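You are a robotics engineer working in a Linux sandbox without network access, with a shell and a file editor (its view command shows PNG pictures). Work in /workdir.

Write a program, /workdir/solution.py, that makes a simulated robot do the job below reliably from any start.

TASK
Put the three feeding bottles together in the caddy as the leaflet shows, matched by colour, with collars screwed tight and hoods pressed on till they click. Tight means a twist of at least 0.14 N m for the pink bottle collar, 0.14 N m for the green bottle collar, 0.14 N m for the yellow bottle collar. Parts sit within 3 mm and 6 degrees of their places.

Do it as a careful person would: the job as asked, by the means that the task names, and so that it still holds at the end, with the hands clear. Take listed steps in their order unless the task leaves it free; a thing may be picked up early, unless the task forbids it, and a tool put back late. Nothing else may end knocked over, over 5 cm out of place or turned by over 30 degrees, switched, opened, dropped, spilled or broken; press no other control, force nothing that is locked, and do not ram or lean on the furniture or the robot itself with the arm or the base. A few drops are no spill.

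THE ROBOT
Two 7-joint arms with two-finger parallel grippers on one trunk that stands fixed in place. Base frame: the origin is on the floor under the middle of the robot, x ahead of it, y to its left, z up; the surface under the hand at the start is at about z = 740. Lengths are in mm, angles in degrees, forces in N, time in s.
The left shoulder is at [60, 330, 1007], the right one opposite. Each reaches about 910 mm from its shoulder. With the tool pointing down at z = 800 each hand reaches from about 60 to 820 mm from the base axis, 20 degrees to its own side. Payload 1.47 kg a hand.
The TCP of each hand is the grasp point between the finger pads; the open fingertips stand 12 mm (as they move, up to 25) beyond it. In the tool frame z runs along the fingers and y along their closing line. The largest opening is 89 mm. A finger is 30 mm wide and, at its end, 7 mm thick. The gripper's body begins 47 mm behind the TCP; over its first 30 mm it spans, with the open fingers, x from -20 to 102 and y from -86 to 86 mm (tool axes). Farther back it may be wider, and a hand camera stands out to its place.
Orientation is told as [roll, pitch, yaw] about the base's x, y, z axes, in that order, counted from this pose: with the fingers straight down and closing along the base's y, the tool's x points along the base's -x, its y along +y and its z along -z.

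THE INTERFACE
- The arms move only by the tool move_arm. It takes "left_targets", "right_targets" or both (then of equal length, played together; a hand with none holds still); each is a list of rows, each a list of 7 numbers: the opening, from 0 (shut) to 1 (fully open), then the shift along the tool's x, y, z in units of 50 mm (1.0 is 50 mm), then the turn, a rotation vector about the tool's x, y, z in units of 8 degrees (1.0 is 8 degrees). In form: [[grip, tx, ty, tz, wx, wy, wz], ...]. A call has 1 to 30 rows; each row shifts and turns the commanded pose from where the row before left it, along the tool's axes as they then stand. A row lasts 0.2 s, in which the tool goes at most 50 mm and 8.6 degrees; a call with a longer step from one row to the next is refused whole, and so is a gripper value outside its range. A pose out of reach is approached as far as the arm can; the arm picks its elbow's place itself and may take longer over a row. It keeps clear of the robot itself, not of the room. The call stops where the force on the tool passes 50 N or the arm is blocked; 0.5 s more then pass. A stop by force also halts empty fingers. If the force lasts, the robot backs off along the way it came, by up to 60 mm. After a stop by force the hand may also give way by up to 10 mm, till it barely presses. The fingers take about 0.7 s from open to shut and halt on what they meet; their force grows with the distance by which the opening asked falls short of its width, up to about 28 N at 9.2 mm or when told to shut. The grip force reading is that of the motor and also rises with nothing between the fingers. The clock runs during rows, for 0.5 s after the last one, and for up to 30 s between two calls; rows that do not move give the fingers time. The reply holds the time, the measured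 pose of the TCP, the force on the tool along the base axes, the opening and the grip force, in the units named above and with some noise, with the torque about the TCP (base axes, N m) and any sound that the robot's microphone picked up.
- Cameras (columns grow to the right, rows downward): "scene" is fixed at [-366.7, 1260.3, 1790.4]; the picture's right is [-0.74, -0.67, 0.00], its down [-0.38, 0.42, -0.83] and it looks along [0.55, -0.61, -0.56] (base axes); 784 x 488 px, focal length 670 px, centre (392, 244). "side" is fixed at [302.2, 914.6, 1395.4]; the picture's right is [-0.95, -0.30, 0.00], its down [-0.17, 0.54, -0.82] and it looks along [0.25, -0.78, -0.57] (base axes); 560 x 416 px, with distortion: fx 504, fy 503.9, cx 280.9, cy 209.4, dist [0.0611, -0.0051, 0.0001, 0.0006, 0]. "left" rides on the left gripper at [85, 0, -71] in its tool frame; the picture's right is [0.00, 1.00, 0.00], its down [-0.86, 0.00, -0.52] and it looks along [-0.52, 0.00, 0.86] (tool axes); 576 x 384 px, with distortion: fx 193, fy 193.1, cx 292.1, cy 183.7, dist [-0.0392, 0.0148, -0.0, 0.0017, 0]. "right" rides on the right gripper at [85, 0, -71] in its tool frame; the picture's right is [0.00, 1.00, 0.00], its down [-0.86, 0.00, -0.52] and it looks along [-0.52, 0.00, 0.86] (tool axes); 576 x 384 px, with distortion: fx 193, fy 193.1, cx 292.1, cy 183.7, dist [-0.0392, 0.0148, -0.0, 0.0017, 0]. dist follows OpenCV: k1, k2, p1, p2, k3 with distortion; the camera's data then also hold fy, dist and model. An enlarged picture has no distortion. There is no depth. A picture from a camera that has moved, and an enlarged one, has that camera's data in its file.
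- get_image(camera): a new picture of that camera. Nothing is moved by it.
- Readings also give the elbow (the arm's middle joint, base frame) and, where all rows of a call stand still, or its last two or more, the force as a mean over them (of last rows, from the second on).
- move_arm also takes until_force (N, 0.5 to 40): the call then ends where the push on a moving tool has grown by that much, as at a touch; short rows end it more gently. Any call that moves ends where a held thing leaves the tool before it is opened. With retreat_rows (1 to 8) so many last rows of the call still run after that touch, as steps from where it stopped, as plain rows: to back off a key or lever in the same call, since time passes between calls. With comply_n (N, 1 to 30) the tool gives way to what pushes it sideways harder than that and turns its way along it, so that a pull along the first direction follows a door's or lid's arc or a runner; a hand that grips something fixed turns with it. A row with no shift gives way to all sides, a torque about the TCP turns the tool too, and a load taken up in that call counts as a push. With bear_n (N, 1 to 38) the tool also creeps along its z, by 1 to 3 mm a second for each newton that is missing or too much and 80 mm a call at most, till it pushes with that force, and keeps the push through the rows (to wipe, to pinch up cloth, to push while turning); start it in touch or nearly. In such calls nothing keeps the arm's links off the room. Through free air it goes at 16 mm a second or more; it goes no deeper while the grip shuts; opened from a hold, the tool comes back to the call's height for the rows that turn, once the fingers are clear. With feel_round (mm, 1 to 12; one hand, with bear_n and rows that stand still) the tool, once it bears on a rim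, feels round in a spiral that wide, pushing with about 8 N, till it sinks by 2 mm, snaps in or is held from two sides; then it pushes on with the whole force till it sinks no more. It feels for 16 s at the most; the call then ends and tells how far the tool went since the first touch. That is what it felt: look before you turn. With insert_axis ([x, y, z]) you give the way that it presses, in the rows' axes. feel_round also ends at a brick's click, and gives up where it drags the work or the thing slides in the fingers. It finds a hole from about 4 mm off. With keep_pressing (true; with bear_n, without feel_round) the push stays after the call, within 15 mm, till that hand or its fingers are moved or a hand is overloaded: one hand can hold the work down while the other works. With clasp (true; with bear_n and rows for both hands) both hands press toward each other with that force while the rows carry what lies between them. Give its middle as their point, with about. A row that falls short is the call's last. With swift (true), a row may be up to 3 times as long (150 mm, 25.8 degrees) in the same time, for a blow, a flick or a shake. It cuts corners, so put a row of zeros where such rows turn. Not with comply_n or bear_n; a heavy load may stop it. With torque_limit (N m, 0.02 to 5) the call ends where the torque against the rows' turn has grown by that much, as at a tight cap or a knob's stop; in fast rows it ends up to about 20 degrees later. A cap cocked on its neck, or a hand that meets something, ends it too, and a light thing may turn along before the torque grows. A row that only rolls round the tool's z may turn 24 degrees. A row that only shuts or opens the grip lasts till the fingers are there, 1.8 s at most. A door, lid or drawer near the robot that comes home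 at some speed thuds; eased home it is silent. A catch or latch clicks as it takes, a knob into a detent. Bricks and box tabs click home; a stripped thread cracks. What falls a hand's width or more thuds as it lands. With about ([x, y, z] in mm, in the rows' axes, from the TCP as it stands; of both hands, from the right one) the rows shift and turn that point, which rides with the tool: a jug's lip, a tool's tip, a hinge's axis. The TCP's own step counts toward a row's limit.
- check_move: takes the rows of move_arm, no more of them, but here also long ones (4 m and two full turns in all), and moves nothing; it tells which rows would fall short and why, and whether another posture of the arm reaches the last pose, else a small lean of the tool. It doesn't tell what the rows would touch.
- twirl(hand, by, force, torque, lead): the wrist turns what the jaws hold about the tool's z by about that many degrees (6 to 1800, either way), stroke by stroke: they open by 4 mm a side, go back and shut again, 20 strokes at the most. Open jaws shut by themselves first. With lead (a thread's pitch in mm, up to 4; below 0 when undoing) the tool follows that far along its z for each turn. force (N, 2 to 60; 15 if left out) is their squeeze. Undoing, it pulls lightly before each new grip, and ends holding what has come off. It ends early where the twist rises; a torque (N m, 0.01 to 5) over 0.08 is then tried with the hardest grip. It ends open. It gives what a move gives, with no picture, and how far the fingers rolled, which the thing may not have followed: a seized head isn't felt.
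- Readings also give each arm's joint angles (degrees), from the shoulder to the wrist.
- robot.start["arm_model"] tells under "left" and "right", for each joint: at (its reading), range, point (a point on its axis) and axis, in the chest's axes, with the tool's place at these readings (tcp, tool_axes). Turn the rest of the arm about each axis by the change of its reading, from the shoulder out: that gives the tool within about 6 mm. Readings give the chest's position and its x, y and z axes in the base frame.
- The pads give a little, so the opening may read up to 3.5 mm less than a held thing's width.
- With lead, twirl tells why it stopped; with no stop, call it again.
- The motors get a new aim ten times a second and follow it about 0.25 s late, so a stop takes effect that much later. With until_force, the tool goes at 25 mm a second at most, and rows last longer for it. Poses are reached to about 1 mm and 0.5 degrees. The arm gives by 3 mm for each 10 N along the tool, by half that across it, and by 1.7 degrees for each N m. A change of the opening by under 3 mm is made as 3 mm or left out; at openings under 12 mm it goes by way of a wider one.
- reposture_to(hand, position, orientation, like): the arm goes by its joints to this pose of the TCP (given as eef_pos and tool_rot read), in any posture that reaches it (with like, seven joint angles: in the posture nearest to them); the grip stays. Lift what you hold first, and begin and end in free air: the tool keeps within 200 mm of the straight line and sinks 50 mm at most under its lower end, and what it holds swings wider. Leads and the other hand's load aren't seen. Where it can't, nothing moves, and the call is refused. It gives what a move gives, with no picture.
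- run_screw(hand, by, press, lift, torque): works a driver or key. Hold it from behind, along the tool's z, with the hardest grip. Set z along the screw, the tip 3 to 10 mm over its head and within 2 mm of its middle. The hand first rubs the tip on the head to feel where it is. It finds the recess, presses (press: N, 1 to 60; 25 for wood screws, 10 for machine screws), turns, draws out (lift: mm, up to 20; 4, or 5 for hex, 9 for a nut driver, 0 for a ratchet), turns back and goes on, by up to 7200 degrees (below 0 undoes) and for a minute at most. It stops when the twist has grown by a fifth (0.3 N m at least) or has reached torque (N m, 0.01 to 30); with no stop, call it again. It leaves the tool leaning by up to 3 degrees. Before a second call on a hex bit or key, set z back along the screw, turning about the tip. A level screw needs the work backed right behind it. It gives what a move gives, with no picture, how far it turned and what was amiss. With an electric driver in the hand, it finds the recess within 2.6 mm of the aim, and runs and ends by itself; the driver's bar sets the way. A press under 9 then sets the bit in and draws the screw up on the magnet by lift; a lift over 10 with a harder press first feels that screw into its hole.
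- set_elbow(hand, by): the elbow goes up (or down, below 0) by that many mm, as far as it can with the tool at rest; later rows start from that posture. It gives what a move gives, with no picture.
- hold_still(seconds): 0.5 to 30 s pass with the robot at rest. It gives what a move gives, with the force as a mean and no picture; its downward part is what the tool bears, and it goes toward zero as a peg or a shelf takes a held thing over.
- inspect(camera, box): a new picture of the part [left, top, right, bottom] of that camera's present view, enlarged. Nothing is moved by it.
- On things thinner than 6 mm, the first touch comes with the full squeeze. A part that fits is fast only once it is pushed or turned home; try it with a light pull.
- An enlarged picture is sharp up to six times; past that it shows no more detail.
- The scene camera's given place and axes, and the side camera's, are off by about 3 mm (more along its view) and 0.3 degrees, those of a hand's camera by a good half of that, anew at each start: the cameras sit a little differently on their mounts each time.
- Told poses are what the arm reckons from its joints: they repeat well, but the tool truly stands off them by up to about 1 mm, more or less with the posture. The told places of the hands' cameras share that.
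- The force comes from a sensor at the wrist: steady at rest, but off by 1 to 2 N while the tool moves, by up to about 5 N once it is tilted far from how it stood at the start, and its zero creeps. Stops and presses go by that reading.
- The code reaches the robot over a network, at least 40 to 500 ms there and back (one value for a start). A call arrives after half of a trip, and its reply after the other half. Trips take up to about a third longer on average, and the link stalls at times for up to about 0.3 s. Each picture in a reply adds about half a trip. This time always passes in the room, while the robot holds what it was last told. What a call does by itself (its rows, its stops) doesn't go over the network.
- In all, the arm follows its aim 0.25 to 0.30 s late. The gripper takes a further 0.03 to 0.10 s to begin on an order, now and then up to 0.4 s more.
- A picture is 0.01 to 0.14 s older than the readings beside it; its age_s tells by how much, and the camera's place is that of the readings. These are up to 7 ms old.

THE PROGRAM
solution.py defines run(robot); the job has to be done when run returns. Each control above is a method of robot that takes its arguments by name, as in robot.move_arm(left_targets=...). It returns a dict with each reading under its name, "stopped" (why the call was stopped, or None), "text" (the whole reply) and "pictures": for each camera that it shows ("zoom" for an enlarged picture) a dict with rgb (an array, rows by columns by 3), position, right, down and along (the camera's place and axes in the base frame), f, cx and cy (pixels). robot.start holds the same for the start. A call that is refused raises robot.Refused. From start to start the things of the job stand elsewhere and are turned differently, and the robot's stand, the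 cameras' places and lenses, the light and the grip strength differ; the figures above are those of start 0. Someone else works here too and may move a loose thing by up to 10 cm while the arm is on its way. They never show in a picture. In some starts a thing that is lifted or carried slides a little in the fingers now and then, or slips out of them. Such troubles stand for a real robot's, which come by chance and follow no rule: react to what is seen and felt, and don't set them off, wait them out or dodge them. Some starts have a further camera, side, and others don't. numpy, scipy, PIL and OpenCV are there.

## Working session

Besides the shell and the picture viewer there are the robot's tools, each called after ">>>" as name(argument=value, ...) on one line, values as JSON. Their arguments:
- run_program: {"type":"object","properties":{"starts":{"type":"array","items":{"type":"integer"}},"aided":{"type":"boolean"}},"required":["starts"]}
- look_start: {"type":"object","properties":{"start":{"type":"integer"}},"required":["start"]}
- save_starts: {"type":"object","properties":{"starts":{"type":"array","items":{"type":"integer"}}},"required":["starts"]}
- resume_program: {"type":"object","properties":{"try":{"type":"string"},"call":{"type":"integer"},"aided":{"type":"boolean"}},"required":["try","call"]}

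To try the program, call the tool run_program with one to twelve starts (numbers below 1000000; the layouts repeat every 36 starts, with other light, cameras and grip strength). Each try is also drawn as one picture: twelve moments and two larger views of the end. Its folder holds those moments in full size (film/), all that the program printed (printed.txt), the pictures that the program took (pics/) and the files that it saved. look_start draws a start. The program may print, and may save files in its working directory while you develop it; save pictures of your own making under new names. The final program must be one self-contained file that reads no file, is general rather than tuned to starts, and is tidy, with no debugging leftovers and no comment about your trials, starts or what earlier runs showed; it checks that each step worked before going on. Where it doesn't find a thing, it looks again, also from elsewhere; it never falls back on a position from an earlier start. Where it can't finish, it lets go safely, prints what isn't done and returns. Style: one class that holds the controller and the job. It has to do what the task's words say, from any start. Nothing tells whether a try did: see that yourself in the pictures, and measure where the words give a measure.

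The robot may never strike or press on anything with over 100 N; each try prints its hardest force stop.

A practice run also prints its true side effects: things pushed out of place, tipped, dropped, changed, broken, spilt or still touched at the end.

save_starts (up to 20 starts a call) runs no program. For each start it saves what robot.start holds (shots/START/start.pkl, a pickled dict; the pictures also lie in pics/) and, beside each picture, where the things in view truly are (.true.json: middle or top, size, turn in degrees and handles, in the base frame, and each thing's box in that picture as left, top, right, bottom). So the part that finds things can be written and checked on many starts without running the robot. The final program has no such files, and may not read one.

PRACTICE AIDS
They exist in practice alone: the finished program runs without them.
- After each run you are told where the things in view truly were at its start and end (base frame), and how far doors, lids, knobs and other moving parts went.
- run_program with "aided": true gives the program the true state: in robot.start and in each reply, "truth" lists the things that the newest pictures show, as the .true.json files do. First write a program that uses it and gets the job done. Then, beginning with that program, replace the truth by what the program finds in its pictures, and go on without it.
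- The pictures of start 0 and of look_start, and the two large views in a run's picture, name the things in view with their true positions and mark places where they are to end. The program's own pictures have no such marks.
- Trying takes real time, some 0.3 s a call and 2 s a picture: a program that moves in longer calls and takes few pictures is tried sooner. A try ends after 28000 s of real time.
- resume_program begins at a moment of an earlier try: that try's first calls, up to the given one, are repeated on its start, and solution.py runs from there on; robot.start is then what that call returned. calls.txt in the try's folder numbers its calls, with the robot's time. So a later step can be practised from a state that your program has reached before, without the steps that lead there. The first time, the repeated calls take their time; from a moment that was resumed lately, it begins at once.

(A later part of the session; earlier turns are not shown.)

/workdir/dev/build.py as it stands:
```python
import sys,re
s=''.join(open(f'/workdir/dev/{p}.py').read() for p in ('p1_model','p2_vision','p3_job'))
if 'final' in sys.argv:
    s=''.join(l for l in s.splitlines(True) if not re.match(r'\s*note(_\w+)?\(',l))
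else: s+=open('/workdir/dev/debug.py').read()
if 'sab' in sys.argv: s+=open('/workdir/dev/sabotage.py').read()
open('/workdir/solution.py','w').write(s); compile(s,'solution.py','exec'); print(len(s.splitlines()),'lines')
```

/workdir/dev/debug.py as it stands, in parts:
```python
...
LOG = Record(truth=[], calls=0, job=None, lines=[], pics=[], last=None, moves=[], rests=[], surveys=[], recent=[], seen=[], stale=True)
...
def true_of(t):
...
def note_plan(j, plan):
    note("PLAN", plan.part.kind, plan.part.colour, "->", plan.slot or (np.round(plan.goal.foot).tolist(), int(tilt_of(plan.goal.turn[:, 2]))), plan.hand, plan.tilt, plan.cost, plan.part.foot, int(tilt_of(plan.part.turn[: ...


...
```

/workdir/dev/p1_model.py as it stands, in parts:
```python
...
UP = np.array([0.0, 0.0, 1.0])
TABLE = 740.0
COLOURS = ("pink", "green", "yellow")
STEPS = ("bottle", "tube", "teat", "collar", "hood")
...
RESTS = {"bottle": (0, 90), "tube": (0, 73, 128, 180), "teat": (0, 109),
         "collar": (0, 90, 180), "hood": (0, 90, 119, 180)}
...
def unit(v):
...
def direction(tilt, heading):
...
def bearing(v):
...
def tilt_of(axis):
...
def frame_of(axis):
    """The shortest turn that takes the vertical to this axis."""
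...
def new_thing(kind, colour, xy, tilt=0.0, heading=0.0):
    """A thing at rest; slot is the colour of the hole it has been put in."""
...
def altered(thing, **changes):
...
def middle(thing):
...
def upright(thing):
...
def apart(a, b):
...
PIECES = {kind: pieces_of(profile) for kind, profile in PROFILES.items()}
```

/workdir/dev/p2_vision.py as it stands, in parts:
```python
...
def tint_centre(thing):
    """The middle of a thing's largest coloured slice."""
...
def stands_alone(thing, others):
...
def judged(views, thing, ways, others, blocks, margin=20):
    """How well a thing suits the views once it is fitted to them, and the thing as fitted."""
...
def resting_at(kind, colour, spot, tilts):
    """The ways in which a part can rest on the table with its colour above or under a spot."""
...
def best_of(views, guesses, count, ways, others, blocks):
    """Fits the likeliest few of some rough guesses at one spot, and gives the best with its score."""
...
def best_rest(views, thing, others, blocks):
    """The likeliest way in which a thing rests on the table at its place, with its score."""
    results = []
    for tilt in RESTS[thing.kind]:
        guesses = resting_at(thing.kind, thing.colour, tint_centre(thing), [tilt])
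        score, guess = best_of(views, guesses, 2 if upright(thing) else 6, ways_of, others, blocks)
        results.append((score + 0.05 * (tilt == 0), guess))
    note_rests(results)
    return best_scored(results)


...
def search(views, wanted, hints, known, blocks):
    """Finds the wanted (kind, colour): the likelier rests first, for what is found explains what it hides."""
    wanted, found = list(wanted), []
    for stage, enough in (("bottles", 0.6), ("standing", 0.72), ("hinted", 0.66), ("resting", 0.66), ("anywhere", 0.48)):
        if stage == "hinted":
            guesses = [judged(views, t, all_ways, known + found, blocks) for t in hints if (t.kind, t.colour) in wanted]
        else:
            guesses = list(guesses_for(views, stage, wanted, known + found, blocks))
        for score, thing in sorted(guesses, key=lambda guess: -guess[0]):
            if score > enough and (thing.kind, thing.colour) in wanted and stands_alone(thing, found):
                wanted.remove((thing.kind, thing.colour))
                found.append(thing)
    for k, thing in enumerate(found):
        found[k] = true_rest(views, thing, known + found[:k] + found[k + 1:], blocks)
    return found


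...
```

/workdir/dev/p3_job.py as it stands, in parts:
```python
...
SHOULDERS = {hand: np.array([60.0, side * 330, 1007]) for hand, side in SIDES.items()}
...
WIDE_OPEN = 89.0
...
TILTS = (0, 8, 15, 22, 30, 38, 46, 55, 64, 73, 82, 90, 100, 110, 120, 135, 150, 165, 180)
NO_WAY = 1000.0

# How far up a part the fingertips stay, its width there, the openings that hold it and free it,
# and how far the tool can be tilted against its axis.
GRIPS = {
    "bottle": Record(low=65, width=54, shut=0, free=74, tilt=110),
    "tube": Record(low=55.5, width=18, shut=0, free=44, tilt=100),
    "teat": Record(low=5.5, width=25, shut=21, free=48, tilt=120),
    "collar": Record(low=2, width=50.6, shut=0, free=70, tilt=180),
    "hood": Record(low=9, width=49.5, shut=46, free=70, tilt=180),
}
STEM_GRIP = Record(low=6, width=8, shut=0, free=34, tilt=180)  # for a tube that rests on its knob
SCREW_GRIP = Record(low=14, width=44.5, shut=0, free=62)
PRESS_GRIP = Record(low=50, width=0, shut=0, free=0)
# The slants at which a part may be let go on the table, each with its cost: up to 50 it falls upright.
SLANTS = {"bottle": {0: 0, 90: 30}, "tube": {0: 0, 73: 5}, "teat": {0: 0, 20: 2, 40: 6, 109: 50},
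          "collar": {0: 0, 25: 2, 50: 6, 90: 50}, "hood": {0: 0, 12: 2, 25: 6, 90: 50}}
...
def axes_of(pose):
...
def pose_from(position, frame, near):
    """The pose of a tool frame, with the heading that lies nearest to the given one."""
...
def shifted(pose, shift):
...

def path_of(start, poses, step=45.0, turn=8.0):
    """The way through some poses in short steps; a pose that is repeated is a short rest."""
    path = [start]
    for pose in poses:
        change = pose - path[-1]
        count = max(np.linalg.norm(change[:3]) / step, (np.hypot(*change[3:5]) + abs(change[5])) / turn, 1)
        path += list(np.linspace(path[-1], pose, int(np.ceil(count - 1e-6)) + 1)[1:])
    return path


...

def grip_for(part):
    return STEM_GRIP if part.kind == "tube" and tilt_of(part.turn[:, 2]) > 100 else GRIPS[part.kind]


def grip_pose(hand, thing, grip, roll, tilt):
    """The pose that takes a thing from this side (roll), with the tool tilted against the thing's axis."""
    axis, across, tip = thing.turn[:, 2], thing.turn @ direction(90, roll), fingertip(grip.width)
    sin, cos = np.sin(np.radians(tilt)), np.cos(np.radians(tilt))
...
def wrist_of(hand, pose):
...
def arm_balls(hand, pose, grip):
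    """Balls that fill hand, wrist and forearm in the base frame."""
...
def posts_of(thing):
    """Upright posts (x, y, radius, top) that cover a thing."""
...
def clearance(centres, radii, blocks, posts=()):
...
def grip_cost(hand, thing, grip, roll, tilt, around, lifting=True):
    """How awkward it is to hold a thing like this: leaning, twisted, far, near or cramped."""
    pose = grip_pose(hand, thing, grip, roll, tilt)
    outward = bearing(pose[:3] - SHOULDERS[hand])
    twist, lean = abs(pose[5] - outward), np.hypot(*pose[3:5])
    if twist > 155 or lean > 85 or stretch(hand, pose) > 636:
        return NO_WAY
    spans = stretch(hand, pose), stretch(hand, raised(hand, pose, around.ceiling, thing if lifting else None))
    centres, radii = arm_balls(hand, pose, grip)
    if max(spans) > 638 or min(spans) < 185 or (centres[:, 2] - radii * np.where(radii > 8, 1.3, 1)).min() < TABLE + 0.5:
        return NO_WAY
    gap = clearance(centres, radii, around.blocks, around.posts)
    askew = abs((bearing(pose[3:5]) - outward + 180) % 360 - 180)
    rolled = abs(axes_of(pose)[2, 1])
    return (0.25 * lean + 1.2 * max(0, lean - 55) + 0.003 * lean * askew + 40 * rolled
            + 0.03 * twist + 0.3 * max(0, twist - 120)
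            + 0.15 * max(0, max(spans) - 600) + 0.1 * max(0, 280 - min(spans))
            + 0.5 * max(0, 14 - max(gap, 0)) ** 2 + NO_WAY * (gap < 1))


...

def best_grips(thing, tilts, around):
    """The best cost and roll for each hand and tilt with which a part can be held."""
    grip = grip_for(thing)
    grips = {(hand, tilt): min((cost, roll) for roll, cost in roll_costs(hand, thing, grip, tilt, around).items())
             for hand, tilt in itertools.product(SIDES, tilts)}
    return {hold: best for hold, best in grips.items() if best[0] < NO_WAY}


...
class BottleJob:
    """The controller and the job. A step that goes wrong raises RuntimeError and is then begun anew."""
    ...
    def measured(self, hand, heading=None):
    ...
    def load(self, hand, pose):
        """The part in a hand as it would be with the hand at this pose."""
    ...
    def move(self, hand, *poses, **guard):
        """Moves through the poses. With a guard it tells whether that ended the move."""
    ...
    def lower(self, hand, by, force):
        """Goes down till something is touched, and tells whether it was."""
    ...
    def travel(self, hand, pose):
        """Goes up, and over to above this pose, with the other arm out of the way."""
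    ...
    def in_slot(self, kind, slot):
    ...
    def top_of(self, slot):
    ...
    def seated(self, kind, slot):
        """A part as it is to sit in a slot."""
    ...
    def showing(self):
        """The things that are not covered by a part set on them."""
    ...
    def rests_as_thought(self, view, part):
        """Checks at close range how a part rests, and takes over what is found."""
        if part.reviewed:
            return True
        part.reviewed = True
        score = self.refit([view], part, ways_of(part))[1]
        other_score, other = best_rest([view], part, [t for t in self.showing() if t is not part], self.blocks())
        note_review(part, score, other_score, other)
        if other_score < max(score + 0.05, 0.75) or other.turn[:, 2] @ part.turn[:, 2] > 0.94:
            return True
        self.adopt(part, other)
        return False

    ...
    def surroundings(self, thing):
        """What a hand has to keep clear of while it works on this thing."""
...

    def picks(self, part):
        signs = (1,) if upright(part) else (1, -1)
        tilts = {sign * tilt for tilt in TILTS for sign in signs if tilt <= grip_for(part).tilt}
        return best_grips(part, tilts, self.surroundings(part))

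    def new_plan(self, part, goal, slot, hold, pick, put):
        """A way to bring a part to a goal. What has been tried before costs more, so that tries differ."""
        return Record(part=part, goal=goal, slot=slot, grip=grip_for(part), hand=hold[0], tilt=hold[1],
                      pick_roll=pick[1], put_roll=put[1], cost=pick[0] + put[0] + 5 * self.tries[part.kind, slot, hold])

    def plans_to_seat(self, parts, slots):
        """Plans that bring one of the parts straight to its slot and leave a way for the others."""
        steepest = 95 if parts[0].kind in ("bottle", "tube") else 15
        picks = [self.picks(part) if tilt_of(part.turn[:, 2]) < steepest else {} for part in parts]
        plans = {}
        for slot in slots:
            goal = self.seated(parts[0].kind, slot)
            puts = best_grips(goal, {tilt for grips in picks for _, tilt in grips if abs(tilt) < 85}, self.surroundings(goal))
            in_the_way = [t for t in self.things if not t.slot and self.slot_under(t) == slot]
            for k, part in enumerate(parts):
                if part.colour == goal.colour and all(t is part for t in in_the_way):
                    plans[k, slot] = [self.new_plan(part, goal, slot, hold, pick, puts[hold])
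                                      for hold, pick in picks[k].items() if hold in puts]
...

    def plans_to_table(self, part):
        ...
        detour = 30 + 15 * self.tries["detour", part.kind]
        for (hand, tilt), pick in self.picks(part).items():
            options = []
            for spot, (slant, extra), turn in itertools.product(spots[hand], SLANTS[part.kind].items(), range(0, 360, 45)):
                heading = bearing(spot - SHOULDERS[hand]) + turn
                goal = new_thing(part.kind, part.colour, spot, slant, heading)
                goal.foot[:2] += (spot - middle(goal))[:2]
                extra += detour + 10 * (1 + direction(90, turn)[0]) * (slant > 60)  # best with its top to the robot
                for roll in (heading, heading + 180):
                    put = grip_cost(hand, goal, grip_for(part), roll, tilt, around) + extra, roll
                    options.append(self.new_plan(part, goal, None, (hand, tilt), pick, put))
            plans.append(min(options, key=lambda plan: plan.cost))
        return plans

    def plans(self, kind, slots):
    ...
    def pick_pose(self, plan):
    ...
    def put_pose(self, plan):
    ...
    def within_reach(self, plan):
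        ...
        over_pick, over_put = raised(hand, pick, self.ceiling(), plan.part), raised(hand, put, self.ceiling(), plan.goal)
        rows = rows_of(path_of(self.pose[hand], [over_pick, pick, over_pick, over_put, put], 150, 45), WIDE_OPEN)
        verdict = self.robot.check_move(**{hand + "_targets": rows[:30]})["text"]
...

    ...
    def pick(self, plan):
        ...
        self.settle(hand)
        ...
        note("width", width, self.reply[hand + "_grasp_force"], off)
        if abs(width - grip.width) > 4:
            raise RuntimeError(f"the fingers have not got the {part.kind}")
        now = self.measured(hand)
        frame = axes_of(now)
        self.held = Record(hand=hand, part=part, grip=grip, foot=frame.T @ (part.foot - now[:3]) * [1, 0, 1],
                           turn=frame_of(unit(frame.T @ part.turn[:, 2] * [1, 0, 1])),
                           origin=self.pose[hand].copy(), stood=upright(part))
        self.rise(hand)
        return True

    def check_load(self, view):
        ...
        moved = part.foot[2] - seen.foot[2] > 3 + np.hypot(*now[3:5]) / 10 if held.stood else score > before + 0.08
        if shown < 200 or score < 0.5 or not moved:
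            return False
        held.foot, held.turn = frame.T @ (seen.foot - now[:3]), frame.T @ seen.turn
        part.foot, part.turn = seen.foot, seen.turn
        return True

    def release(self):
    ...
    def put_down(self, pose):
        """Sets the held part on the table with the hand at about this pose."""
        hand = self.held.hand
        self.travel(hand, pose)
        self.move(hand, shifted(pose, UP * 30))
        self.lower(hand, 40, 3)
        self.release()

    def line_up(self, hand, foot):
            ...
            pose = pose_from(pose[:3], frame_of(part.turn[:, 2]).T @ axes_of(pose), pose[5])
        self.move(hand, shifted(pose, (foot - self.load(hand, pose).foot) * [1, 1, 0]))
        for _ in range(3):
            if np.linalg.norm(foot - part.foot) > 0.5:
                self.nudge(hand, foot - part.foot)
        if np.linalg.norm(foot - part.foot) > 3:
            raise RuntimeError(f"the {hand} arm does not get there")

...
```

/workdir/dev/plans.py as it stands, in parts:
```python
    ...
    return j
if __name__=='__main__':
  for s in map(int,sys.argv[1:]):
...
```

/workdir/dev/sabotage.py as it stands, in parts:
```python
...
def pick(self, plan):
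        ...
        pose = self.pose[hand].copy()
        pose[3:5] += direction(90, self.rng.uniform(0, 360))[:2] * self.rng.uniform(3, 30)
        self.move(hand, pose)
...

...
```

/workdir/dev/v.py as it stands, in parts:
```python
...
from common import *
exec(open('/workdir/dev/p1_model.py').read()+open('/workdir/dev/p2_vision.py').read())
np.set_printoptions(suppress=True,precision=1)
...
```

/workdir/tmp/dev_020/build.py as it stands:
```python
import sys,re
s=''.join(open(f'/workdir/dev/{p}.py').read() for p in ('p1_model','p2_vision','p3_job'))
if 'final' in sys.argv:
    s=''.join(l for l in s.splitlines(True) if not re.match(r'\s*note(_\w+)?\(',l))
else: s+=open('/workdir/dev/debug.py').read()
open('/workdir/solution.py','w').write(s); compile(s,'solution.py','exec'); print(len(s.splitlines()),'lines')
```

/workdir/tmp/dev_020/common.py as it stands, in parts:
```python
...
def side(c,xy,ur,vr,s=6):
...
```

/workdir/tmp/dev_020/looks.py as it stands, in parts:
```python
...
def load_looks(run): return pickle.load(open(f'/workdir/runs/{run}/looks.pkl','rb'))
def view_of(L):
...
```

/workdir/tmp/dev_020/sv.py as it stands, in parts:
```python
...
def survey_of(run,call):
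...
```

```bash
cd /workdir && cat > tmp/bdir.py <<'E'
import sys,glob,pickle; sys.path.insert(0,'/workdir/dev')
from sv import *
import looks as LK
def flipped(t):
    c=tint_centre(t); g=new_thing(t.kind,t.colour,(0,0),90,bearing(t.turn[:,2])+180); g.foot[:2]+=(c-tint_centre(g))[:2]; return g
for run in sorted(glob.glob('/workdir/runs/02[02]_*')):
    run=run.split('/')[-1]
    try: SS=pickle.load(open(f'/workdir/runs/{run}/surveys.pkl','rb'))
    except OSError: continue
    n=0
    for s in SS:
        for t in s['things']:
            if t.kind=='bottle' and not t.slot and tilt_of(t.turn[:,2])>60 and n<3:
                n+=1
                _,V=survey_of(run,s['call']); LOG.truth=s['truth']
                t2=new_thing('bottle',t.colour,t.foot,90,bearing(t.turn[:,2]))
                O=[u for u in s['things'] if u is not t]
                R=[judged(V,g,ways_of,O,s['blocks']) for g in (t2,flipped(t2))]
                print(run,s['call'],t.colour,[(round(float(a),3),round(float(np.linalg.norm(true_of(b)[0])),1)) for a,b in R])
    n=0
    for L in LK.load_looks(run):
        t=L['thing']
        if L['tag']=='rests' and t.kind=='bottle' and tilt_of(t.turn[:,2])>60 and n<4:
            n+=1; im,v=LK.view_of(L); LOG.truth=L['truth']
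            t2=new_thing('bottle',t.colour,t.foot,90,bearing(t.turn[:,2]))
            O=[u for u in L['things'] if not(u.kind=='bottle' and u.colour==t.colour)]
            R=[judged([v],g,ways_of,O,L['blocks']) for g in (t2,flipped(t2))]
            print('   close',run,L['call'],t.colour,[(round(float(a),3),round(float(np.linalg.norm(true_of(b)[0])),1)) for a,b in R])
E
python tmp/bdir.py
```

```text
022_start24 57 pink [(0.755, 36.1), (0.781, 1.0)]
022_start24 833 yellow [(0.821, 2.1), (0.785, 34.5)]
022_start24 868 yellow [(0.789, 35.0), (0.83, 1.5)]
   close 022_start24 101 pink [(0.705, 36.5), (0.866, 0.6)]
   close 022_start24 836 yellow [(0.883, 1.1), (0.753, 35.8)]
   close 022_start24 871 yellow [(0.767, 36.0), (0.89, 1.6)]
022_start3 104 green [(0.858, 35.9), (0.759, 2.2)]
022_start3 125 green [(0.804, 35.2), (0.785, 1.2)]
022_start3 146 green [(0.814, 34.8), (0.793, 1.3)]
022_start31 75 green [(0.778, 34.6), (0.796, 1.1)]
022_start31 133 green [(0.782, 35.5), (0.828, 1.4)]
   close 022_start31 99 green [(0.7, 35.0), (0.869, 1.3)]
   close 022_start31 136 green [(0.733, 34.8), (0.878, 1.6)]
022_start5 99 yellow [(0.799, 35.8), (0.842, 1.4)]
022_start5 135 yellow [(0.797, 33.7), (0.832, 2.6)]
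022_start5 226 yellow [(0.795, 34.2), (0.838, 1.9)]
   close 022_start5 102 yellow [(0.817, 35.0), (0.878, 1.4)]
   close 022_start5 138 yellow [(0.75, 35.1), (0.885, 1.7)]
   close 022_start5 229 yellow [(0.792, 34.2), (0.894, 1.8)]
   close 022_start5 314 yellow [(0.765, 35.1), (0.891, 1.4)]
```

```bash
cd /workdir && cat > tmp/rev.py <<'E'
import sys,glob,pickle; sys.path.insert(0,'/workdir/dev')
from sv import *
import looks as LK
out=[]
runs=sorted(glob.glob('/workdir/runs/02[02]_*'))[int(sys.argv[1])::2]
for run in runs:
    run=run.split('/')[-1]
    try: LL=LK.load_looks(run)
    except OSError: continue
    for L in LL:
        t=L['thing']
        if L['tag']=='rests' and t.kind!='bottle':
            im,v=LK.view_of(L); LOG.truth=L['truth']
            e,tl=true_of(t)
            if e is None or np.linalg.norm(e)>60: continue
            O=[u for u in L['things'] if not(u.kind==t.kind and np.linalg.norm(u.foot-t.foot)<1)]
            t=altered(t,points=PIECES[t.kind][0],coloured=PIECES[t.kind][1])
            R=[]
            for tilt in RESTS[t.kind]:
                R.append(best_of([v],resting_at(t.kind,t.colour,tint_centre(t),[tilt]),3,ways_of,O,L['blocks'])[0])
            out.append((run,L['call'],t.kind,t.colour,tl,t.foot[2],R))
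pickle.dump(out,open(f'/workdir/tmp/rev{sys.argv[1]}.pkl','wb'))
E
(python tmp/rev.py 0 & python tmp/rev.py 1; wait); python - <<'E'
import pickle,sys,numpy as np
sys.path.insert(0,'/workdir'); from solution import RESTS
O=pickle.load(open('/workdir/tmp/rev0.pkl','rb'))+pickle.load(open('/workdir/tmp/rev1.pkl','rb'))
import collections
G=collections.defaultdict(list)
for run,call,k,c,tl,z,R in O:
    i=int(np.argmin([abs(tl-r) for r in RESTS[k]]))
    G[k,RESTS[k][i]].append((round(R[i]-max(r for j,r in enumerate(R) if j!=i),2),round(R[i],2),run[1:],call,round(z)))
for k,v in sorted(G.items()):
    v.sort(); print(k,len(v),'min score',min(a[1] for a in v),'median margin',v[len(v)//2][0],[tuple(map(lambda x: float(x) if isinstance(x,np.floating) else x,a)) for a in v[:4]])
E
```

```text
('collar', 0) 15 min score 0.87 median margin 0.13 [(-0.03, 0.92, '22_start8', 457, 760), (0.02, 0.87, '22_start8', 527, 740), (0.03, 0.87, '22_start8', 423, 740), (0.06, 0.88, '22_start29', 450, 740)]
('collar', 90) 1 min score 0.84 median margin 0.3 [(0.3, 0.84, '22_start8', 492, 765)]
('hood', 0) 12 min score 0.85 median margin 0.1 [(0.08, 0.85, '22_start29', 715, 740), (0.08, 0.88, '22_start29', 536, 740), (0.09, 0.85, '22_start31', 634, 740), (0.09, 0.88, '22_start24', 582, 740)]
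('hood', 90) 1 min score 0.94 median margin 0.09 [(0.09, 0.94, '22_start29', 677, 740)]
('hood', 119) 2 min score 0.92 median margin 0.03 [(0.02, 0.93, '22_start31', 668, 740), (0.03, 0.92, '22_start31', 838, 777)]
('teat', 0) 16 min score 0.9 median margin 0.18 [(0.15, 0.9, '22_start24', 307, 740), (0.15, 0.92, '22_start8', 218, 740), (0.16, 0.93, '22_start24', 258, 740), (0.16, 0.94, '22_start12', 273, 740)]
('tube', 0) 19 min score 0.92 median margin 0.2 [(0.18, 0.95, '22_start24', 147, 740), (0.18, 0.96, '22_start16', 162, 740), (0.19, 0.94, '22_start24', 125, 740), (0.19, 0.95, '22_start12', 85, 740)]
('tube', 73) 5 min score 0.94 median margin 0.07 [(0.07, 0.94, '22_start12', 219, 744), (0.07, 0.94, '22_start24', 236, 744), (0.07, 0.94, '22_start29', 197, 744), (0.07, 0.94, '22_start31', 177, 744)]
('tube', 128) 5 min score 0.0 median margin 0.1 [(-0.02, 0.0, '22_start12', 157, 788), (0.01, 0.3, '22_start12', 183, 788), (0.1, 0.94, '22_start24', 200, 788), (0.13, 0.94, '22_start29', 160, 788)]
```

```bash
cd /workdir && cat > tmp/hint.py <<'E'
import sys,glob,pickle,collections; sys.path.insert(0,'/workdir/dev')
from sv import *
G=collections.defaultdict(list)
for run in sorted(glob.glob('/workdir/runs/02[02]_*'))[int(sys.argv[1])::2]:
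    run=run.split('/')[-1]
    try: SS=pickle.load(open(f'/workdir/runs/{run}/surveys.pkl','rb'))
    except OSError: continue
    seen=set()
    for s in SS:
        key=len(s['wanted'])
        if key in seen or key==15: continue
        seen.add(key)
        _,V=survey_of(run,s['call']); LOG.truth=s['truth']
        j=BottleJob.__new__(BottleJob); T=[altered(t) for t in s['things'] if t.slot]
        for slot in COLOURS:
            j.things=T; top=j.top_of(slot)
            k=STEPS.index(top.kind) if top.kind!='ring' else -1
            if k<4:
                h=j.seated(STEPS[k+1],slot); sc,f=judged(V,h,all_ways,j.showing(),s['blocks']); e=true_of(f)[0]
                G['false',h.kind].append((round(float(sc),2),slot,run[1:],s['call'],None if e is None else int(np.linalg.norm(e))))
            if k>=0:
                j.things=[t for t in T if t is not top]
                h=j.seated(top.kind,slot); sc,f=judged(V,h,all_ways,j.showing(),s['blocks']); e=true_of(f)[0]
                G['true',h.kind].append((round(float(sc),2),slot,run[1:],s['call'],None if e is None else int(np.linalg.norm(e))))
pickle.dump(G,open(f'/workdir/tmp/hint{sys.argv[1]}.pkl','wb'))
E
(python tmp/hint.py 0 & python tmp/hint.py 1; wait); python - <<'E'
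import pickle,collections
G=collections.defaultdict(list)
for i in (0,1):
    for k,v in pickle.load(open(f'/workdir/tmp/hint{i}.pkl','rb')).items(): G[k]+=v
for k,v in sorted(G.items()):
    v.sort(key=lambda a:a[0],reverse=k[0]=='false'); print(k,len(v),'median',v[len(v)//2][0],v[:4])
E
```

```text
('false', 'bottle') 6 median 0.09 [(0.17, 'pink', '22_start31', 75, 330), (0.16, 'yellow', '22_start24', 833, 312), (0.15, 'yellow', '22_start5', 99, 409), (0.09, 'green', '22_start31', 75, 169)]
('false', 'collar') 11 median 0.04 [(0.19, 'yellow', '22_start12', 327, 208), (0.18, 'yellow', '22_start12', 372, 205), (0.07, 'pink', '22_start12', 372, 418), (0.04, 'yellow', '20_start27', 231, 216)]
('false', 'hood') 24 median 0.07 [(0.7, 'yellow', '20_start2', 827, 401), (0.61, 'yellow', '20_start21', 466, 525), (0.54, 'yellow', '22_start24', 691, 1825), (0.48, 'yellow', '22_start8', 674, 350)]
('false', 'teat') 39 median 0.0 [(0.22, 'pink', '22_start12', 270, 2404), (0.12, 'green', '22_start24', 233, 190), (0.06, 'yellow', '22_start31', 268, 247), (0.05, 'yellow', '20_start2', 391, 154)]
('false', 'tube') 26 median 0.0 [(0.17, 'green', '22_start12', 180, 108), (0.08, 'green', '22_start5', 99, 123), (0.04, 'yellow', '22_start29', 139, 131), (0.03, 'pink', '22_start3', 104, 143)]
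('true', 'bottle') 26 median 0.74 [(0.21, 'yellow', '22_start24', 811, 314), (0.66, 'green', '22_start12', 180, 1), (0.68, 'green', '22_start12', 115, 1), (0.68, 'green', '22_start31', 268, 1)]
('true', 'collar') 24 median 0.88 [(0.83, 'pink', '20_start21', 466, 1), (0.83, 'pink', '20_start21', 619, 0), (0.84, 'green', '20_start21', 466, 1), (0.84, 'yellow', '20_start21', 466, 1)]
('true', 'hood') 38 median 0.95 [(0.82, 'yellow', '20_start22', 550, 12), (0.86, 'yellow', '20_start22', 774, 13), (0.91, 'green', '22_start8', 796, 1), (0.92, 'pink', '20_start22', 550, 2)]
('true', 'teat') 11 median 0.87 [(0.12, 'yellow', '22_start24', 769, 271), (0.83, 'green', '22_start29', 377, 3), (0.84, 'yellow', '22_start29', 377, 2), (0.85, 'pink', '20_start2', 391, 1)]
('true', 'tube') 39 median 0.75 [(0.0, 'yellow', '22_start24', 791, 87), (0.69, 'yellow', '20_start2', 335, 2), (0.7, 'pink', '22_start29', 194, 2), (0.71, 'yellow', '20_start2', 215, 12)]
```

```bash
cd /workdir && cat tmp/mv.py; python tmp/mv.py 022_start31 836 843; grep -n "^#84[01]" runs/022_start31/log.txt | cut -c1-400; python - <<'E'
import sys,pickle; sys.path.insert(0,'/workdir/dev')
from sv import *
s,V=survey_of('022_start31',835)
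M=pickle.load(open('/workdir/runs/022_start31/moves.pkl','rb'))
c,k,r=[m for m in M if m[0]==841][0]
frame=Rotation.from_euler("xyz", r["right_tool_rot"], degrees=True).as_matrix()*[-1,1,-1]
pose=pose_from(r['right_eef_pos'],frame,0)
C,R=arm_balls('right',pose,GRIPS['hood'])
posts=[p for t in s['things'] if t.slot and t.kind!='ring' for p in posts_of(t)]
print(pose, r['right_elbow'], wrist_of('right',pose))
print([(t.kind,t.colour,t.foot.round().tolist()) for t in s['things'] if t.kind in('collar','hood')])
for c,rad in zip(C,R):
    if rad>12:
        g=[clearance(c[None],rad,[b]) for b in s['blocks']]+[clearance(c[None],rad,[],posts)]
        if min(g)<40: print(c.round(),rad,np.round(g))
E
```

```text
import pickle,sys,numpy as np
run=sys.argv[1]; M=pickle.load(open(f'/workdir/runs/{run}/moves.pkl','rb'))
for a,b in zip(sys.argv[2::2],sys.argv[3::2]):
    for c,k,r in M:
        if int(a)<=c<=int(b):
            h='left' if 'left_targets' in k else 'right'; rows=k[h+'_targets']
            print(c,h[0],len(rows),'ask',round(rows[0][0]*89,1),'t',r['time'],'o',r[h+'_opening'],'g',r[h+'_grasp_force'],r[h+'_eef_pos'],r[h+'_force'],(r['stopped'] or '')[:40])
    print()
837 r 18 ask 70.0 t 1277.2 o 70.0 g 0.0 [816.8, 55.3, 973.1] [-0.3, -1.0, 0.4] 
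840 r 5 ask 70.0 t 1279.5 o 70.0 g 0.2 [818.1, 52.4, 834.1] [-0.4, -0.7, 0.0] 
841 r 8 ask 70.0 t 1281.5 o 70.0 g 0.1 [828.9, 58.2, 847.0] [-0.1, -0.7, 0.2] stopped in row 5 (right hand): the arm w
842 r 3 ask 70.0 t 1283.5 o 70.0 g 0.1 [829.2, 57.5, 966.7] [0.0, -0.7, 0.6] 
843 r 1 ask 89.0 t 1285.6 o 88.8 g 0.1 [829.2, 57.6, 973.7] [-0.2, -0.7, 0.5] 

377:#841    >> ['the right wrist leant on something, up to 56 N', 'hardest press of base, trunk or arm so far: 55 N', 'stops so far: 1', 'stopped in row 5 (right hand): the ar
378:#841 PRINT Setback: the right arm has been stopped (stopped in row 5 (right hand): the arm was blocked (hand on something outside); the commanded pose is now the measured one)
[828.9   58.2  847.    45.2   26.7   30.95] [311.0, -177.9, 1058.9] [618.82 -62.34 937.11]
[('hood', 'pink', [590.0, 200.0, 868.0]), ('hood', 'yellow', [603.0, 9.0, 868.0]), ('collar', 'green', [596.0, 106.0, 855.0]), ('collar', 'pink', [590.0, 200.0, 855.0]), ('collar', 'yellow', [603.0, 9.0, 855.0]), ('hood', 'green', [845.0, 72.0, 777.0])]
[619. -62. 937.] 56.0 [ 89. 248. 111.   2.]
[566. -88. 949.] 56.0 [101. 300. 123.  35.]
```

```bash
cd /workdir && cp -r dev tmp/dev_022 && python - <<'E'
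def sub(p,pairs):
    s=open(p).read()
    for a,b in pairs:
        assert s.count(a)==1,(s.count(a),a)
        s=s.replace(a,b)
    open(p,'w').write(s)
sub('dev/p2_vision.py',[
('''        results.append((score + 0.05 * (tilt == 0), guess))
''','''        results.append((score + (tilt == 0) * (0.05 if thing.kind == "collar" else 0.015), guess))
'''),
('''("hinted", 0.66), ("resting", 0.66), ("anywhere", 0.48)):''','''("hinted", 0.55), ("resting", 0.66), ("anywhere", 0.48)):'''),
('''            if score > enough and (thing.kind, thing.colour) in wanted and stands_alone(thing, found):
''','''            # Collar and teat together look much like a hood.
            doubtful = thing.kind == "hood" and any(t.kind == "teat" and t.slot and apart(t, thing) < 40 for t in known)
            if score > max(enough, 0.77 * doubtful) and (thing.kind, thing.colour) in wanted and stands_alone(thing, found):
'''),
])
sub('dev/p3_job.py',[
('''# How far up a part the fingertips stay, its width there, the openings that hold it and free it,
# and how far the tool can be tilted against its axis.
GRIPS = {
    "bottle": Record(low=65, width=54, shut=0, free=74, tilt=110),
    "tube": Record(low=55.5, width=18, shut=0, free=44, tilt=100),
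    "teat": Record(low=5.5, width=25, shut=21, free=48, tilt=120),
    "collar": Record(low=2, width=50.6, shut=0, free=70, tilt=180),
    "hood": Record(low=9, width=49.5, shut=46, free=70, tilt=180),
}
STEM_GRIP = Record(low=6, width=8, shut=0, free=34, tilt=180)  # for a tube that rests on its knob
SCREW_GRIP = Record(low=14, width=44.5, shut=0, free=62)
PRESS_GRIP = Record(low=50, width=0, shut=0, free=0)
''','''# How far up a part the fingertips stay, its width there, the openings that hold it and free it, and how far
# the tool can be tilted against its axis. A rough grip takes a lying part by its middle, from any side.
Grip = functools.partial(Record, shut=0, tilt=180, rough=False)
GRIPS = {
    "bottle": Grip(low=65, width=54, free=74, tilt=110),
    "tube": Grip(low=55.5, width=18, free=44, tilt=100),
    "teat": Grip(low=5.5, width=25, shut=21, free=48, tilt=120),
    "collar": Grip(low=2, width=50.6, free=70),
    "hood": Grip(low=9, width=49.5, shut=46, free=70),
}
STEM_GRIP = Grip(low=6, width=8, free=34)  # for a tube that rests on its knob
SCREW_GRIP = Grip(low=14, width=44.5, free=62)
PRESS_GRIP = Grip(low=50, width=0, free=0)
'''),
('''def path_of(start, poses, step=45.0, turn=8.0):
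    """The way through some poses in short steps; a pose that is repeated is a short rest."""
    path = [start]
    for pose in poses:
        change = pose - path[-1]
        count = max(np.linalg.norm(change[:3]) / step, (np.hypot(*change[3:5]) + abs(change[5])) / turn, 1)
''','''def path_of(start, poses, step=45.0, turn=8.0, drop=18.0):
    """The way through some poses in short steps, shortest downwards; a pose that is repeated is a short rest."""
    path = [start]
    for pose in poses:
        change = pose - path[-1]
        turning = np.hypot(*change[3:5]) + abs(change[5])
        count = max(np.linalg.norm(change[:3]) / step, turning / turn, -change[2] / drop, 1)
'''),
('''def grip_for(part):
    return STEM_GRIP if part.kind == "tube" and tilt_of(part.turn[:, 2]) > 100 else GRIPS[part.kind]


def grip_pose(hand, thing, grip, roll, tilt):
    """The pose that takes a thing from this side (roll), with the tool tilted against the thing's axis."""
''','''def grips_for(part):
    tilt = tilt_of(part.turn[:, 2])
    grip = STEM_GRIP if part.kind == "tube" and tilt > 100 else GRIPS[part.kind]
    rough = altered(grip, low=3, free=86, tilt=55, rough=True)
    return [grip, rough] if part.kind != "bottle" and 60 < tilt < 140 else [grip]


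def grip_pose(hand, thing, grip, roll, tilt):
    """The pose that takes a thing from this side (roll), with the tool tilted against the thing's axis."""
    if grip.rough:
        thing = Record(foot=middle(thing) - UP * min(middle(thing)[2] - TABLE, 22), turn=np.eye(3))
'''),
('''    gap = clearance(centres, radii, around.blocks, around.posts)
''','''    gap = clearance(centres, radii * np.where(radii > 20, 1.2, 1), around.blocks, around.posts)
'''),
('''def best_grips(thing, tilts, around):
    """The best cost and roll for each hand and tilt with which a part can be held."""
    grip = grip_for(thing)
''','''def best_grips(thing, grip, tilts, around):
    """The best cost and roll for each hand and tilt with which a part can be held."""
'''),
('''        if other_score < max(score + 0.05, 0.75) or''','''        if other_score < max(score + 0.025, 0.75) or'''),
('''    def picks(self, part):
        signs = (1,) if upright(part) else (1, -1)
        tilts = {sign * tilt for tilt in TILTS for sign in signs if tilt <= grip_for(part).tilt}
        return best_grips(part, tilts, self.surroundings(part))

    def new_plan(self, part, goal, slot, hold, pick, put):
        """A way to bring a part to a goal. What has been tried before costs more, so that tries differ."""
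        return Record(part=part, goal=goal, slot=slot, grip=grip_for(part), hand=hold[0], tilt=hold[1],
''','''    def picks(self, part, grip):
        signs = (1,) if upright(part) or grip.rough else (1, -1)
        tilts = {sign * tilt for tilt in TILTS for sign in signs if tilt <= grip.tilt}
        return best_grips(part, grip, tilts, self.surroundings(part))

    def new_plan(self, part, goal, slot, grip, hold, pick, put):
        """A way to bring a part to a goal. What has been tried before costs more, so that tries differ."""
        return Record(part=part, goal=goal, slot=slot, grip=grip, hand=hold[0], tilt=hold[1],
'''),
('''        steepest = 95 if parts[0].kind in ("bottle", "tube") else 15
        picks = [self.picks(part) if tilt_of(part.turn[:, 2]) < steepest else {} for part in parts]
        plans = {}
        for slot in slots:
            goal = self.seated(parts[0].kind, slot)
            puts = best_grips(goal, {tilt for grips in picks for _, tilt in grips if abs(tilt) < 85}, self.surroundings(goal))
''','''        kind, plans = parts[0].kind, {}
        grip, steepest = GRIPS[kind], 95 if kind in ("bottle", "tube") else 15
        picks = [self.picks(part, grip) if tilt_of(part.turn[:, 2]) < steepest else {} for part in parts]
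        tilts = {tilt for holds in picks for _, tilt in holds if abs(tilt) < 85}
        for slot in slots:
            goal = self.seated(kind, slot)
            puts = best_grips(goal, grip, tilts, self.surroundings(goal))
'''),
('''self.new_plan(part, goal, slot, hold, pick, puts[hold])''','''self.new_plan(part, goal, slot, grip, hold, pick, puts[hold])'''),
('''        for (hand, tilt), pick in self.picks(part).items():
            options = []
            for spot, (slant, extra), turn in itertools.product(spots[hand], SLANTS[part.kind].items(), range(0, 360, 45)):
                heading = bearing(spot - SHOULDERS[hand]) + turn
                goal = new_thing(part.kind, part.colour, spot, slant, heading)
                goal.foot[:2] += (spot - middle(goal))[:2]
                extra += detour + 10 * (1 + direction(90, turn)[0]) * (slant > 60)  # best with its top to the robot
                for roll in (heading, heading + 180):
                    put = grip_cost(hand, goal, grip_for(part), roll, tilt, around) + extra, roll
                    options.append(self.new_plan(part, goal, None, (hand, tilt), pick, put))
            plans.append(min(options, key=lambda plan: plan.cost))
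        return plans
''','''        for grip in grips_for(part):
            slants = {tilt_of(part.turn[:, 2]): 60} if grip.rough else SLANTS[part.kind]
            for (hand, tilt), pick in self.picks(part, grip).items():
                options = []
                for spot, (slant, extra), turn in itertools.product(spots[hand], slants.items(), range(0, 360, 45)):
                    heading = bearing(spot - SHOULDERS[hand]) + turn
                    goal = new_thing(part.kind, part.colour, spot, slant, heading)
                    goal.foot[:2] += (spot - middle(goal))[:2]
                    extra += detour + 10 * (1 + direction(90, turn)[0]) * (slant > 60)  # best with its top to the robot
                    for roll in heading + np.array([pick[1] - bearing(part.turn[:, 2])] if grip.rough else [0, 180]):
                        put = grip_cost(hand, goal, grip, roll, tilt, around) + extra, roll
                        options.append(self.new_plan(part, goal, None, grip, (hand, tilt), pick, put))
                plans.append(min(options, key=lambda plan: plan.cost))
        return plans
'''),
('''over_put, put], 150, 45), WIDE_OPEN)''','''over_put, put], 150, 45, 150), WIDE_OPEN)'''),
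('''        if abs(width - grip.width) > 4:
            raise RuntimeError(f"the fingers have not got the {part.kind}")
        now = self.measured(hand)
        frame = axes_of(now)
        self.held = Record(hand=hand, part=part, grip=grip, foot=frame.T @ (part.foot - now[:3]) * [1, 0, 1],
                           turn=frame_of(unit(frame.T @ part.turn[:, 2] * [1, 0, 1])),
                           origin=self.pose[hand].copy(), stood=upright(part))
''','''        if width < grip.shut + 1 if grip.rough else abs(width - grip.width) > 4:
            raise RuntimeError(f"the fingers have not got the {part.kind}")
        now = self.measured(hand)
        frame, centred = axes_of(now), [1, grip.rough, 1]
        self.held = Record(hand=hand, part=part, grip=grip, foot=frame.T @ (part.foot - now[:3]) * centred,
                           turn=frame_of(unit(frame.T @ part.turn[:, 2] * centred)),
                           origin=self.pose[hand].copy(), stood=upright(part), tries=0)
'''),
('''        if shown < 200 or score < 0.5 or not moved:
            return False
''','''        if shown < 200 or score < 0.5 or not moved:
            return False
        if seen.turn[:, 2] @ part.turn[:, 2] < 0.85:
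            raise RuntimeError(f"the {part.kind} has swung round in the fingers")
'''),
('''        """Sets the held part on the table with the hand at about this pose."""
        hand = self.held.hand
        self.travel(hand, pose)
        self.move(hand, shifted(pose, UP * 30))
        self.lower(hand, 40, 3)
        self.release()
''','''        """Sets the held part on the table with the hand at about this pose, or in the end just where it is."""
        hand = self.held.hand
        self.held.tries += 1
        if self.held.tries < 3:
            self.travel(hand, pose)
        if not self.lower(hand, self.pose[hand][2] - pose[2] - 20, 7):
            self.lower(hand, 30, 3)
        self.release()
'''),
('''        self.move(hand, shifted(pose, (foot - self.load(hand, pose).foot) * [1, 1, 0]))
        for _ in range(3):
''','''        self.move(hand, shifted(pose, (foot - self.load(hand, pose).foot) * [1, 1, 0]))
        if part.foot[2] > foot[2] + 8 and self.lower(hand, part.foot[2] - foot[2], 7):
            raise RuntimeError(f"the {part.kind} has met something on its way down")
        for _ in range(3):
'''),
])
E
python dev/build.py; python dev/plans.py 0 2 3 5 8 11 19 22 27 28 31 34 2>&1 | cut -c1-330
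```

```text
1527 lines
0: bot l0/2 l15/9 l22/12 tub l8/4 r22/11 l30/24 tea l0/0 l0/2 l22/16 col l0/1 (l0,300) l15/9 (l0,300) l22/12 (l30,120) hoo l0/0 l0/2 l22/12  10
2: bot l15/11 l22/15 l38/36 tub r0/1 l8/5 r38/23 tea r0/0 r15/11 l22/13 col r0/0 (l0,300) r15/11 (l8,180) l22/13 (l38,120) hoo l0/1 l8/4 l22/16  10
3: bot l0/4 l8/5 l22/20 tub r0/0 l15/8 r-30/30 tea r0/0 r0/0 r15/10 col r0/0 (l0,300) r0/1 (r0,300) r8/7 (l0,300) hoo l0/0 r0/1 l0/2  15
5: bot l8/4 l8/8 l15/13 tub l0/1 l15/8 l22/12 tea l0/1 r8/4 r22/11 col l0/0 (l0,300) l0/0 (l0,300) l15/8 (l0,300) hoo l0/0 l0/0 l0/0  12
8: bot l0/3 l8/5 l22/15 tub r0/0 r30/19 r38/19 tea r0/0 l0/1 r15/9 col r0/0 (r0,300) r0/0 (l0,300) l15/8 (l15,120) hoo l0/0 l0/0 l15/8  11
11: bot l15/10 l22/19 l55/44 tub l0/0 r22/11 l22/16 tea l0/0 l0/0 l15/9 col l0/0 (l0,300) l15/9 (l8,210) r22/15 (l0,300) hoo l0/0 l0/2 l22/15  10
19: bot l8/4 r8/6 l22/17 tub r0/0 r8/8 l38/21 tea r0/0 r8/4 r30/18 col r0/0 (l0,300) r8/4 (r8,210) r22/13 (r38,120) hoo l0/0 l8/6 l30/15  10
22: bot l0/0 l0/0 l0/0 tub r0/0 r0/0 l55/29 tea r0/0 r0/0 l0/0 col r0/0 (l0,300) r0/0 (r0,300) l22/12 (r0,300) hoo l0/0 l0/0 r8/4  22
27: bot l8/4 l22/23 l38/27 tub r0/4 r30/18 r46/25 tea r0/2 r15/8 l15/8 col r0/3 (r8,240) r15/8 (r15,120) r22/13 (l8,180) hoo l8/4 l22/14 l38/31  10
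28: bot l15/10 l22/15 l46/33 tub l0/0 l0/2 l15/8 tea l0/1 r8/5 r38/24 col l0/3 (l0,300) r8/5 (r8,180) l8/6 (l0,300) hoo l0/0 l0/2 l8/6  10
31: bot l0/0 l8/7 l30/15 tub r8/6 l15/8 r38/30 tea r0/0 r8/6 l15/10 col l0/0 (l0,300) l8/4 (l0,300) l8/4 (l0,300) hoo l0/0 l0/0 l0/1  15
34: bot l0/2 l8/6 l22/12 tub r0/0 r0/0 r0/2 tea r0/0 l0/0 r8/4 col r0/0 (l0,300) r0/0 (r0,300) r0/3 (l0,300) hoo l0/0 l0/0 l0/2  13
```

```bash
cd /workdir && for s in 12 16; do python dev/brief.py 022_start$s | head -24; done; cat > dev/replan.py <<'E'
# replan.py RUN call kind : plans offered on a saved survey
import sys,time; sys.path.insert(0,'/workdir/dev')
from sv import *
from plans import R
def replan(run,call,kind,again=False):
    s,V=survey_of(run,call); st=load(0); j=BottleJob(R(st)); LOG.job=j; j.make_way_for=lambda h:None
    j.things=[altered(t) for t in s['things']]; j.fixtures=s['blocks'][:-1]
    s0,_=survey_of(run,0); j.area=ConvexHull([t.foot[:2] for t in s0['things']]).equations
    if again:
        j.things=[t for t in j.things if t.slot]; j.things+=search(V,s['wanted'],[],j.showing(),s['blocks'])
    t0=time.time()
    for t in j.things:
        if t.kind==kind and not t.slot: print('  ',t.colour,t.foot.round(),int(tilt_of(t.turn[:,2])),int(bearing(t.turn[:,2])))
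    for P in j.plans(kind,[c for c in COLOURS if not j.in_slot(kind,c)]):
        P=sorted(P,key=lambda p:p.cost)
        for p in P[:3]+[p for p in P if p.grip.rough][:1]: print(p.part.kind,p.slot,p.hand,p.tilt,'rough'*p.grip.rough,round(p.cost),p.goal.foot.round(),int(tilt_of(p.goal.turn[:,2])),int(bearing(p.goal.turn[:,2])),j.pick_pose(p).round(),j.put_pose(p).round())
        if P and P[0].cost<NO_WAY: break
    print(round(time.time()-t0),'s')
if __name__=='__main__': replan(sys.argv[1],int(sys.argv[2]),sys.argv[3],len(sys.argv)>4)
E
```

```text
== 022_start12
#92 DROP tube [340.4,-3.2,904] 24 t 154.90
    #115 tube blue [434,108,788] tilt 128 to -121 ERR [-0.6,0.1,0.3] 128
#155 PLAN tube blue -> ([486,-110,744],73) right -90 143.18 [434,107.5,787.7] 128
#157 Setback: a tube is not where it was
#181 PLAN tube blue -> ([455,-109,744],73) right -82 161.88 [434.3,106.4,787.7] 128
    #216 tube blue [450,-117,744] tilt 72 to -119 ERR [-0.5,1,0.5] 73
#217 PLAN tube blue -> green right 55 34.02 [450.4,-117.4,743.8] 72
#246 DROP teat [669.6,-226.3,911.8] 18 t 430.40
#303 LOST teat foot [755.2,-58.4,938.4] from [755.4,-59,775.5] t 519.20
    #327 teat yellow [785,-78,759] tilt 109 to -57 ERR [-2.5,0.2,1.1] 108
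#350 Setback: no teat is in sight and within reach
#372 Setback: no teat is in sight and within reach
#393 Setback: no teat is in sight and within reach
#415 Setback: no teat is in sight and within reach
#436 Setback: no teat is in sight and within reach
#457 Setback: no teat is in sight and within reach
#478 Setback: no teat is in sight and within reach
#499 Setback: no teat is in sight and within reach
#521 Setback: no teat is in sight and within reach
#542 Setback: no teat is in sight and within reach
#563 Setback: no teat is in sight and within reach
#585 Setback: no teat is in sight and within reach
#605 Setback: no teat is in sight and within reach
== 022_start16
#136 LOST tube foot [545.7,-67.5,912.1] from [544.6,-67.9,820.9] t 214.40
#170 DROP tube [507.1,-56.2,921.7] 27 t 277.30
#194 Setback: no tube is in sight and within reach
#215 Setback: no tube is in sight and within reach
#236 Setback: no tube is in sight and within reach
#258 Setback: no tube is in sight and within reach
#279 Setback: no tube is in sight and within reach
#300 Setback: no tube is in sight and within reach
#322 Setback: no tube is in sight and within reach
#342 Setback: no tube is in sight and within reach
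#364 Setback: no tube is in sight and within reach
#385 Setback: no tube is in sight and within reach
#406 Setback: no tube is in sight and within reach
#428 Setback: no tube is in sight and within reach
#449 Setback: no tube is in sight and within reach
#451 Not done: the tube of the green bottle,the teat of the pink bottle,the teat of the green bottle,the teat of the yellow bottle,the collar of the p
#451 cpu 237.22
```

```bash
cd /workdir && python dev/replan.py 022_start12 327 teat; python dev/replan.py 022_start12 115 tube; python dev/replan.py 022_start31 835 hood again; python dev/replan.py 022_start24 177 tube; python dev/replan.py 022_start5 99 bottle again
```

```text
   yellow [ 770. -119.  740.] 0 0
   yellow [785. -78. 759.] 109 -57
teat pink right 55  56 [479. 246. 870.] 0 0 [ 765. -128.  772.   26.   48.   62.] [473. 238. 902.  32.  44.  54.]
teat pink right 46  62 [479. 246. 870.] 0 0 [ 767. -126.  774.   22.   40.   62.] [475. 240. 903.  27.  37.  54.]
teat pink right 38  74 [479. 246. 870.] 0 0 [ 768. -124.  775.   18.   33.   62.] [476. 242. 904.  22.  31.  54.]
teat None right 30 rough 117 [ 477. -131.  759.] 109 -111 [794. -97. 772.  21.  21.  45.] [ 467. -150.  772.   30.   -5.   -9.]
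1 s
   blue [ 501. -212.  740.] 0 0
   blue [580. 111. 740.] 0 0
   blue [434. 108. 788.] 128 -121
tube pink left 0  0 [480. 245. 817.] 0 0 [580. 111. 821.   0.  -0. -23.] [480. 245. 898.   0.  -0. -11.]
tube yellow right 0  0 [480.  55. 817.] 0 0 [ 501. -212.  821.    0.    0.   15.] [480.  55. 898.   0.   0.  43.]
tube pink left 8  4 [480. 245. 817.] 0 0 [581. 111. 823.   7.  -3. -23.] [482. 245. 900.   8.  -2. -11.]
tube None right 55 rough 182 [ 471. -103.  788.] 128 -151 [405.  77. 770.  55.  -0.  -0.] [ 431. -115.  770.   48.  -27.  -30.]
2 s
   green [845.  69. 779.] 118 -152
0 s
   blue [ 680. -353.  740.] 0 0
   blue [ 443. -308.  788.] 128 -67
tube pink right 0  0 [486.  23. 817.] 0 0 [ 680. -353.  821.    0.   -0.   -2.] [486.  23. 898.   0.   0.  40.]
tube pink right 8  4 [486.  23. 817.] 0 0 [ 682. -353.  823.    8.   -0.   -2.] [487.  24. 900.   6.   5.  40.]
tube pink right 15  8 [486.  23. 817.] 0 0 [ 682. -353.  824.   15.   -1.   -2.] [488.  25. 901.  12.  10.  40.]
tube None right 0 rough 97 [523. 207. 788.] 128 -130 [ 456. -341.  768.    0.    0.    0.] [500. 180. 768.   0.  -0. -63.]
2 s
   yellow [769. 396. 767.] 90 128
bottle yellow left 55  39 [609.  47. 746.] 0 0 [713. 467. 775.  22. -27. 128.] [601.  47. 836.  55.   3.   3.]
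bottle yellow left -46  45 [609.  47. 746.] 0 0 [712. 468. 772.  27. -35. -52.] [ 604.   44.  837.   39.   25. -147.]
bottle yellow left -55  45 [609.  47. 746.] 0 0 [713. 467. 775.  22. -27. -52.] [ 603.   43.  836.   46.   30. -147.]
1 s
```

```bash
cd /workdir && python - <<'E'
p='dev/sabotage.py'; s=open(p).read()
s=s.replace("self.rng.uniform(3, 30)","self.rng.uniform(2, 16)")
s+='''
_table = BottleJob.plans_to_table


def plans_to_table(self, part):
    plans = _table(self, part)
    for plan in plans:
        if plan.grip.rough and not self.tries["detour", part.kind]:
            plan.cost -= 90
    return plans


BottleJob.plans_to_table = plans_to_table
'''
open(p,'w').write(s)
p='dev/debug.py'; s=open(p).read()
s=s.replace('plan.hand, plan.tilt, plan.cost, plan.part.foot,','plan.hand + "ROUGH" * plan.grip.rough, plan.tilt, plan.cost, plan.part.foot,')
open(p,'w').write(s)
E
python dev/build.py sab
```

```text
1568 lines
```

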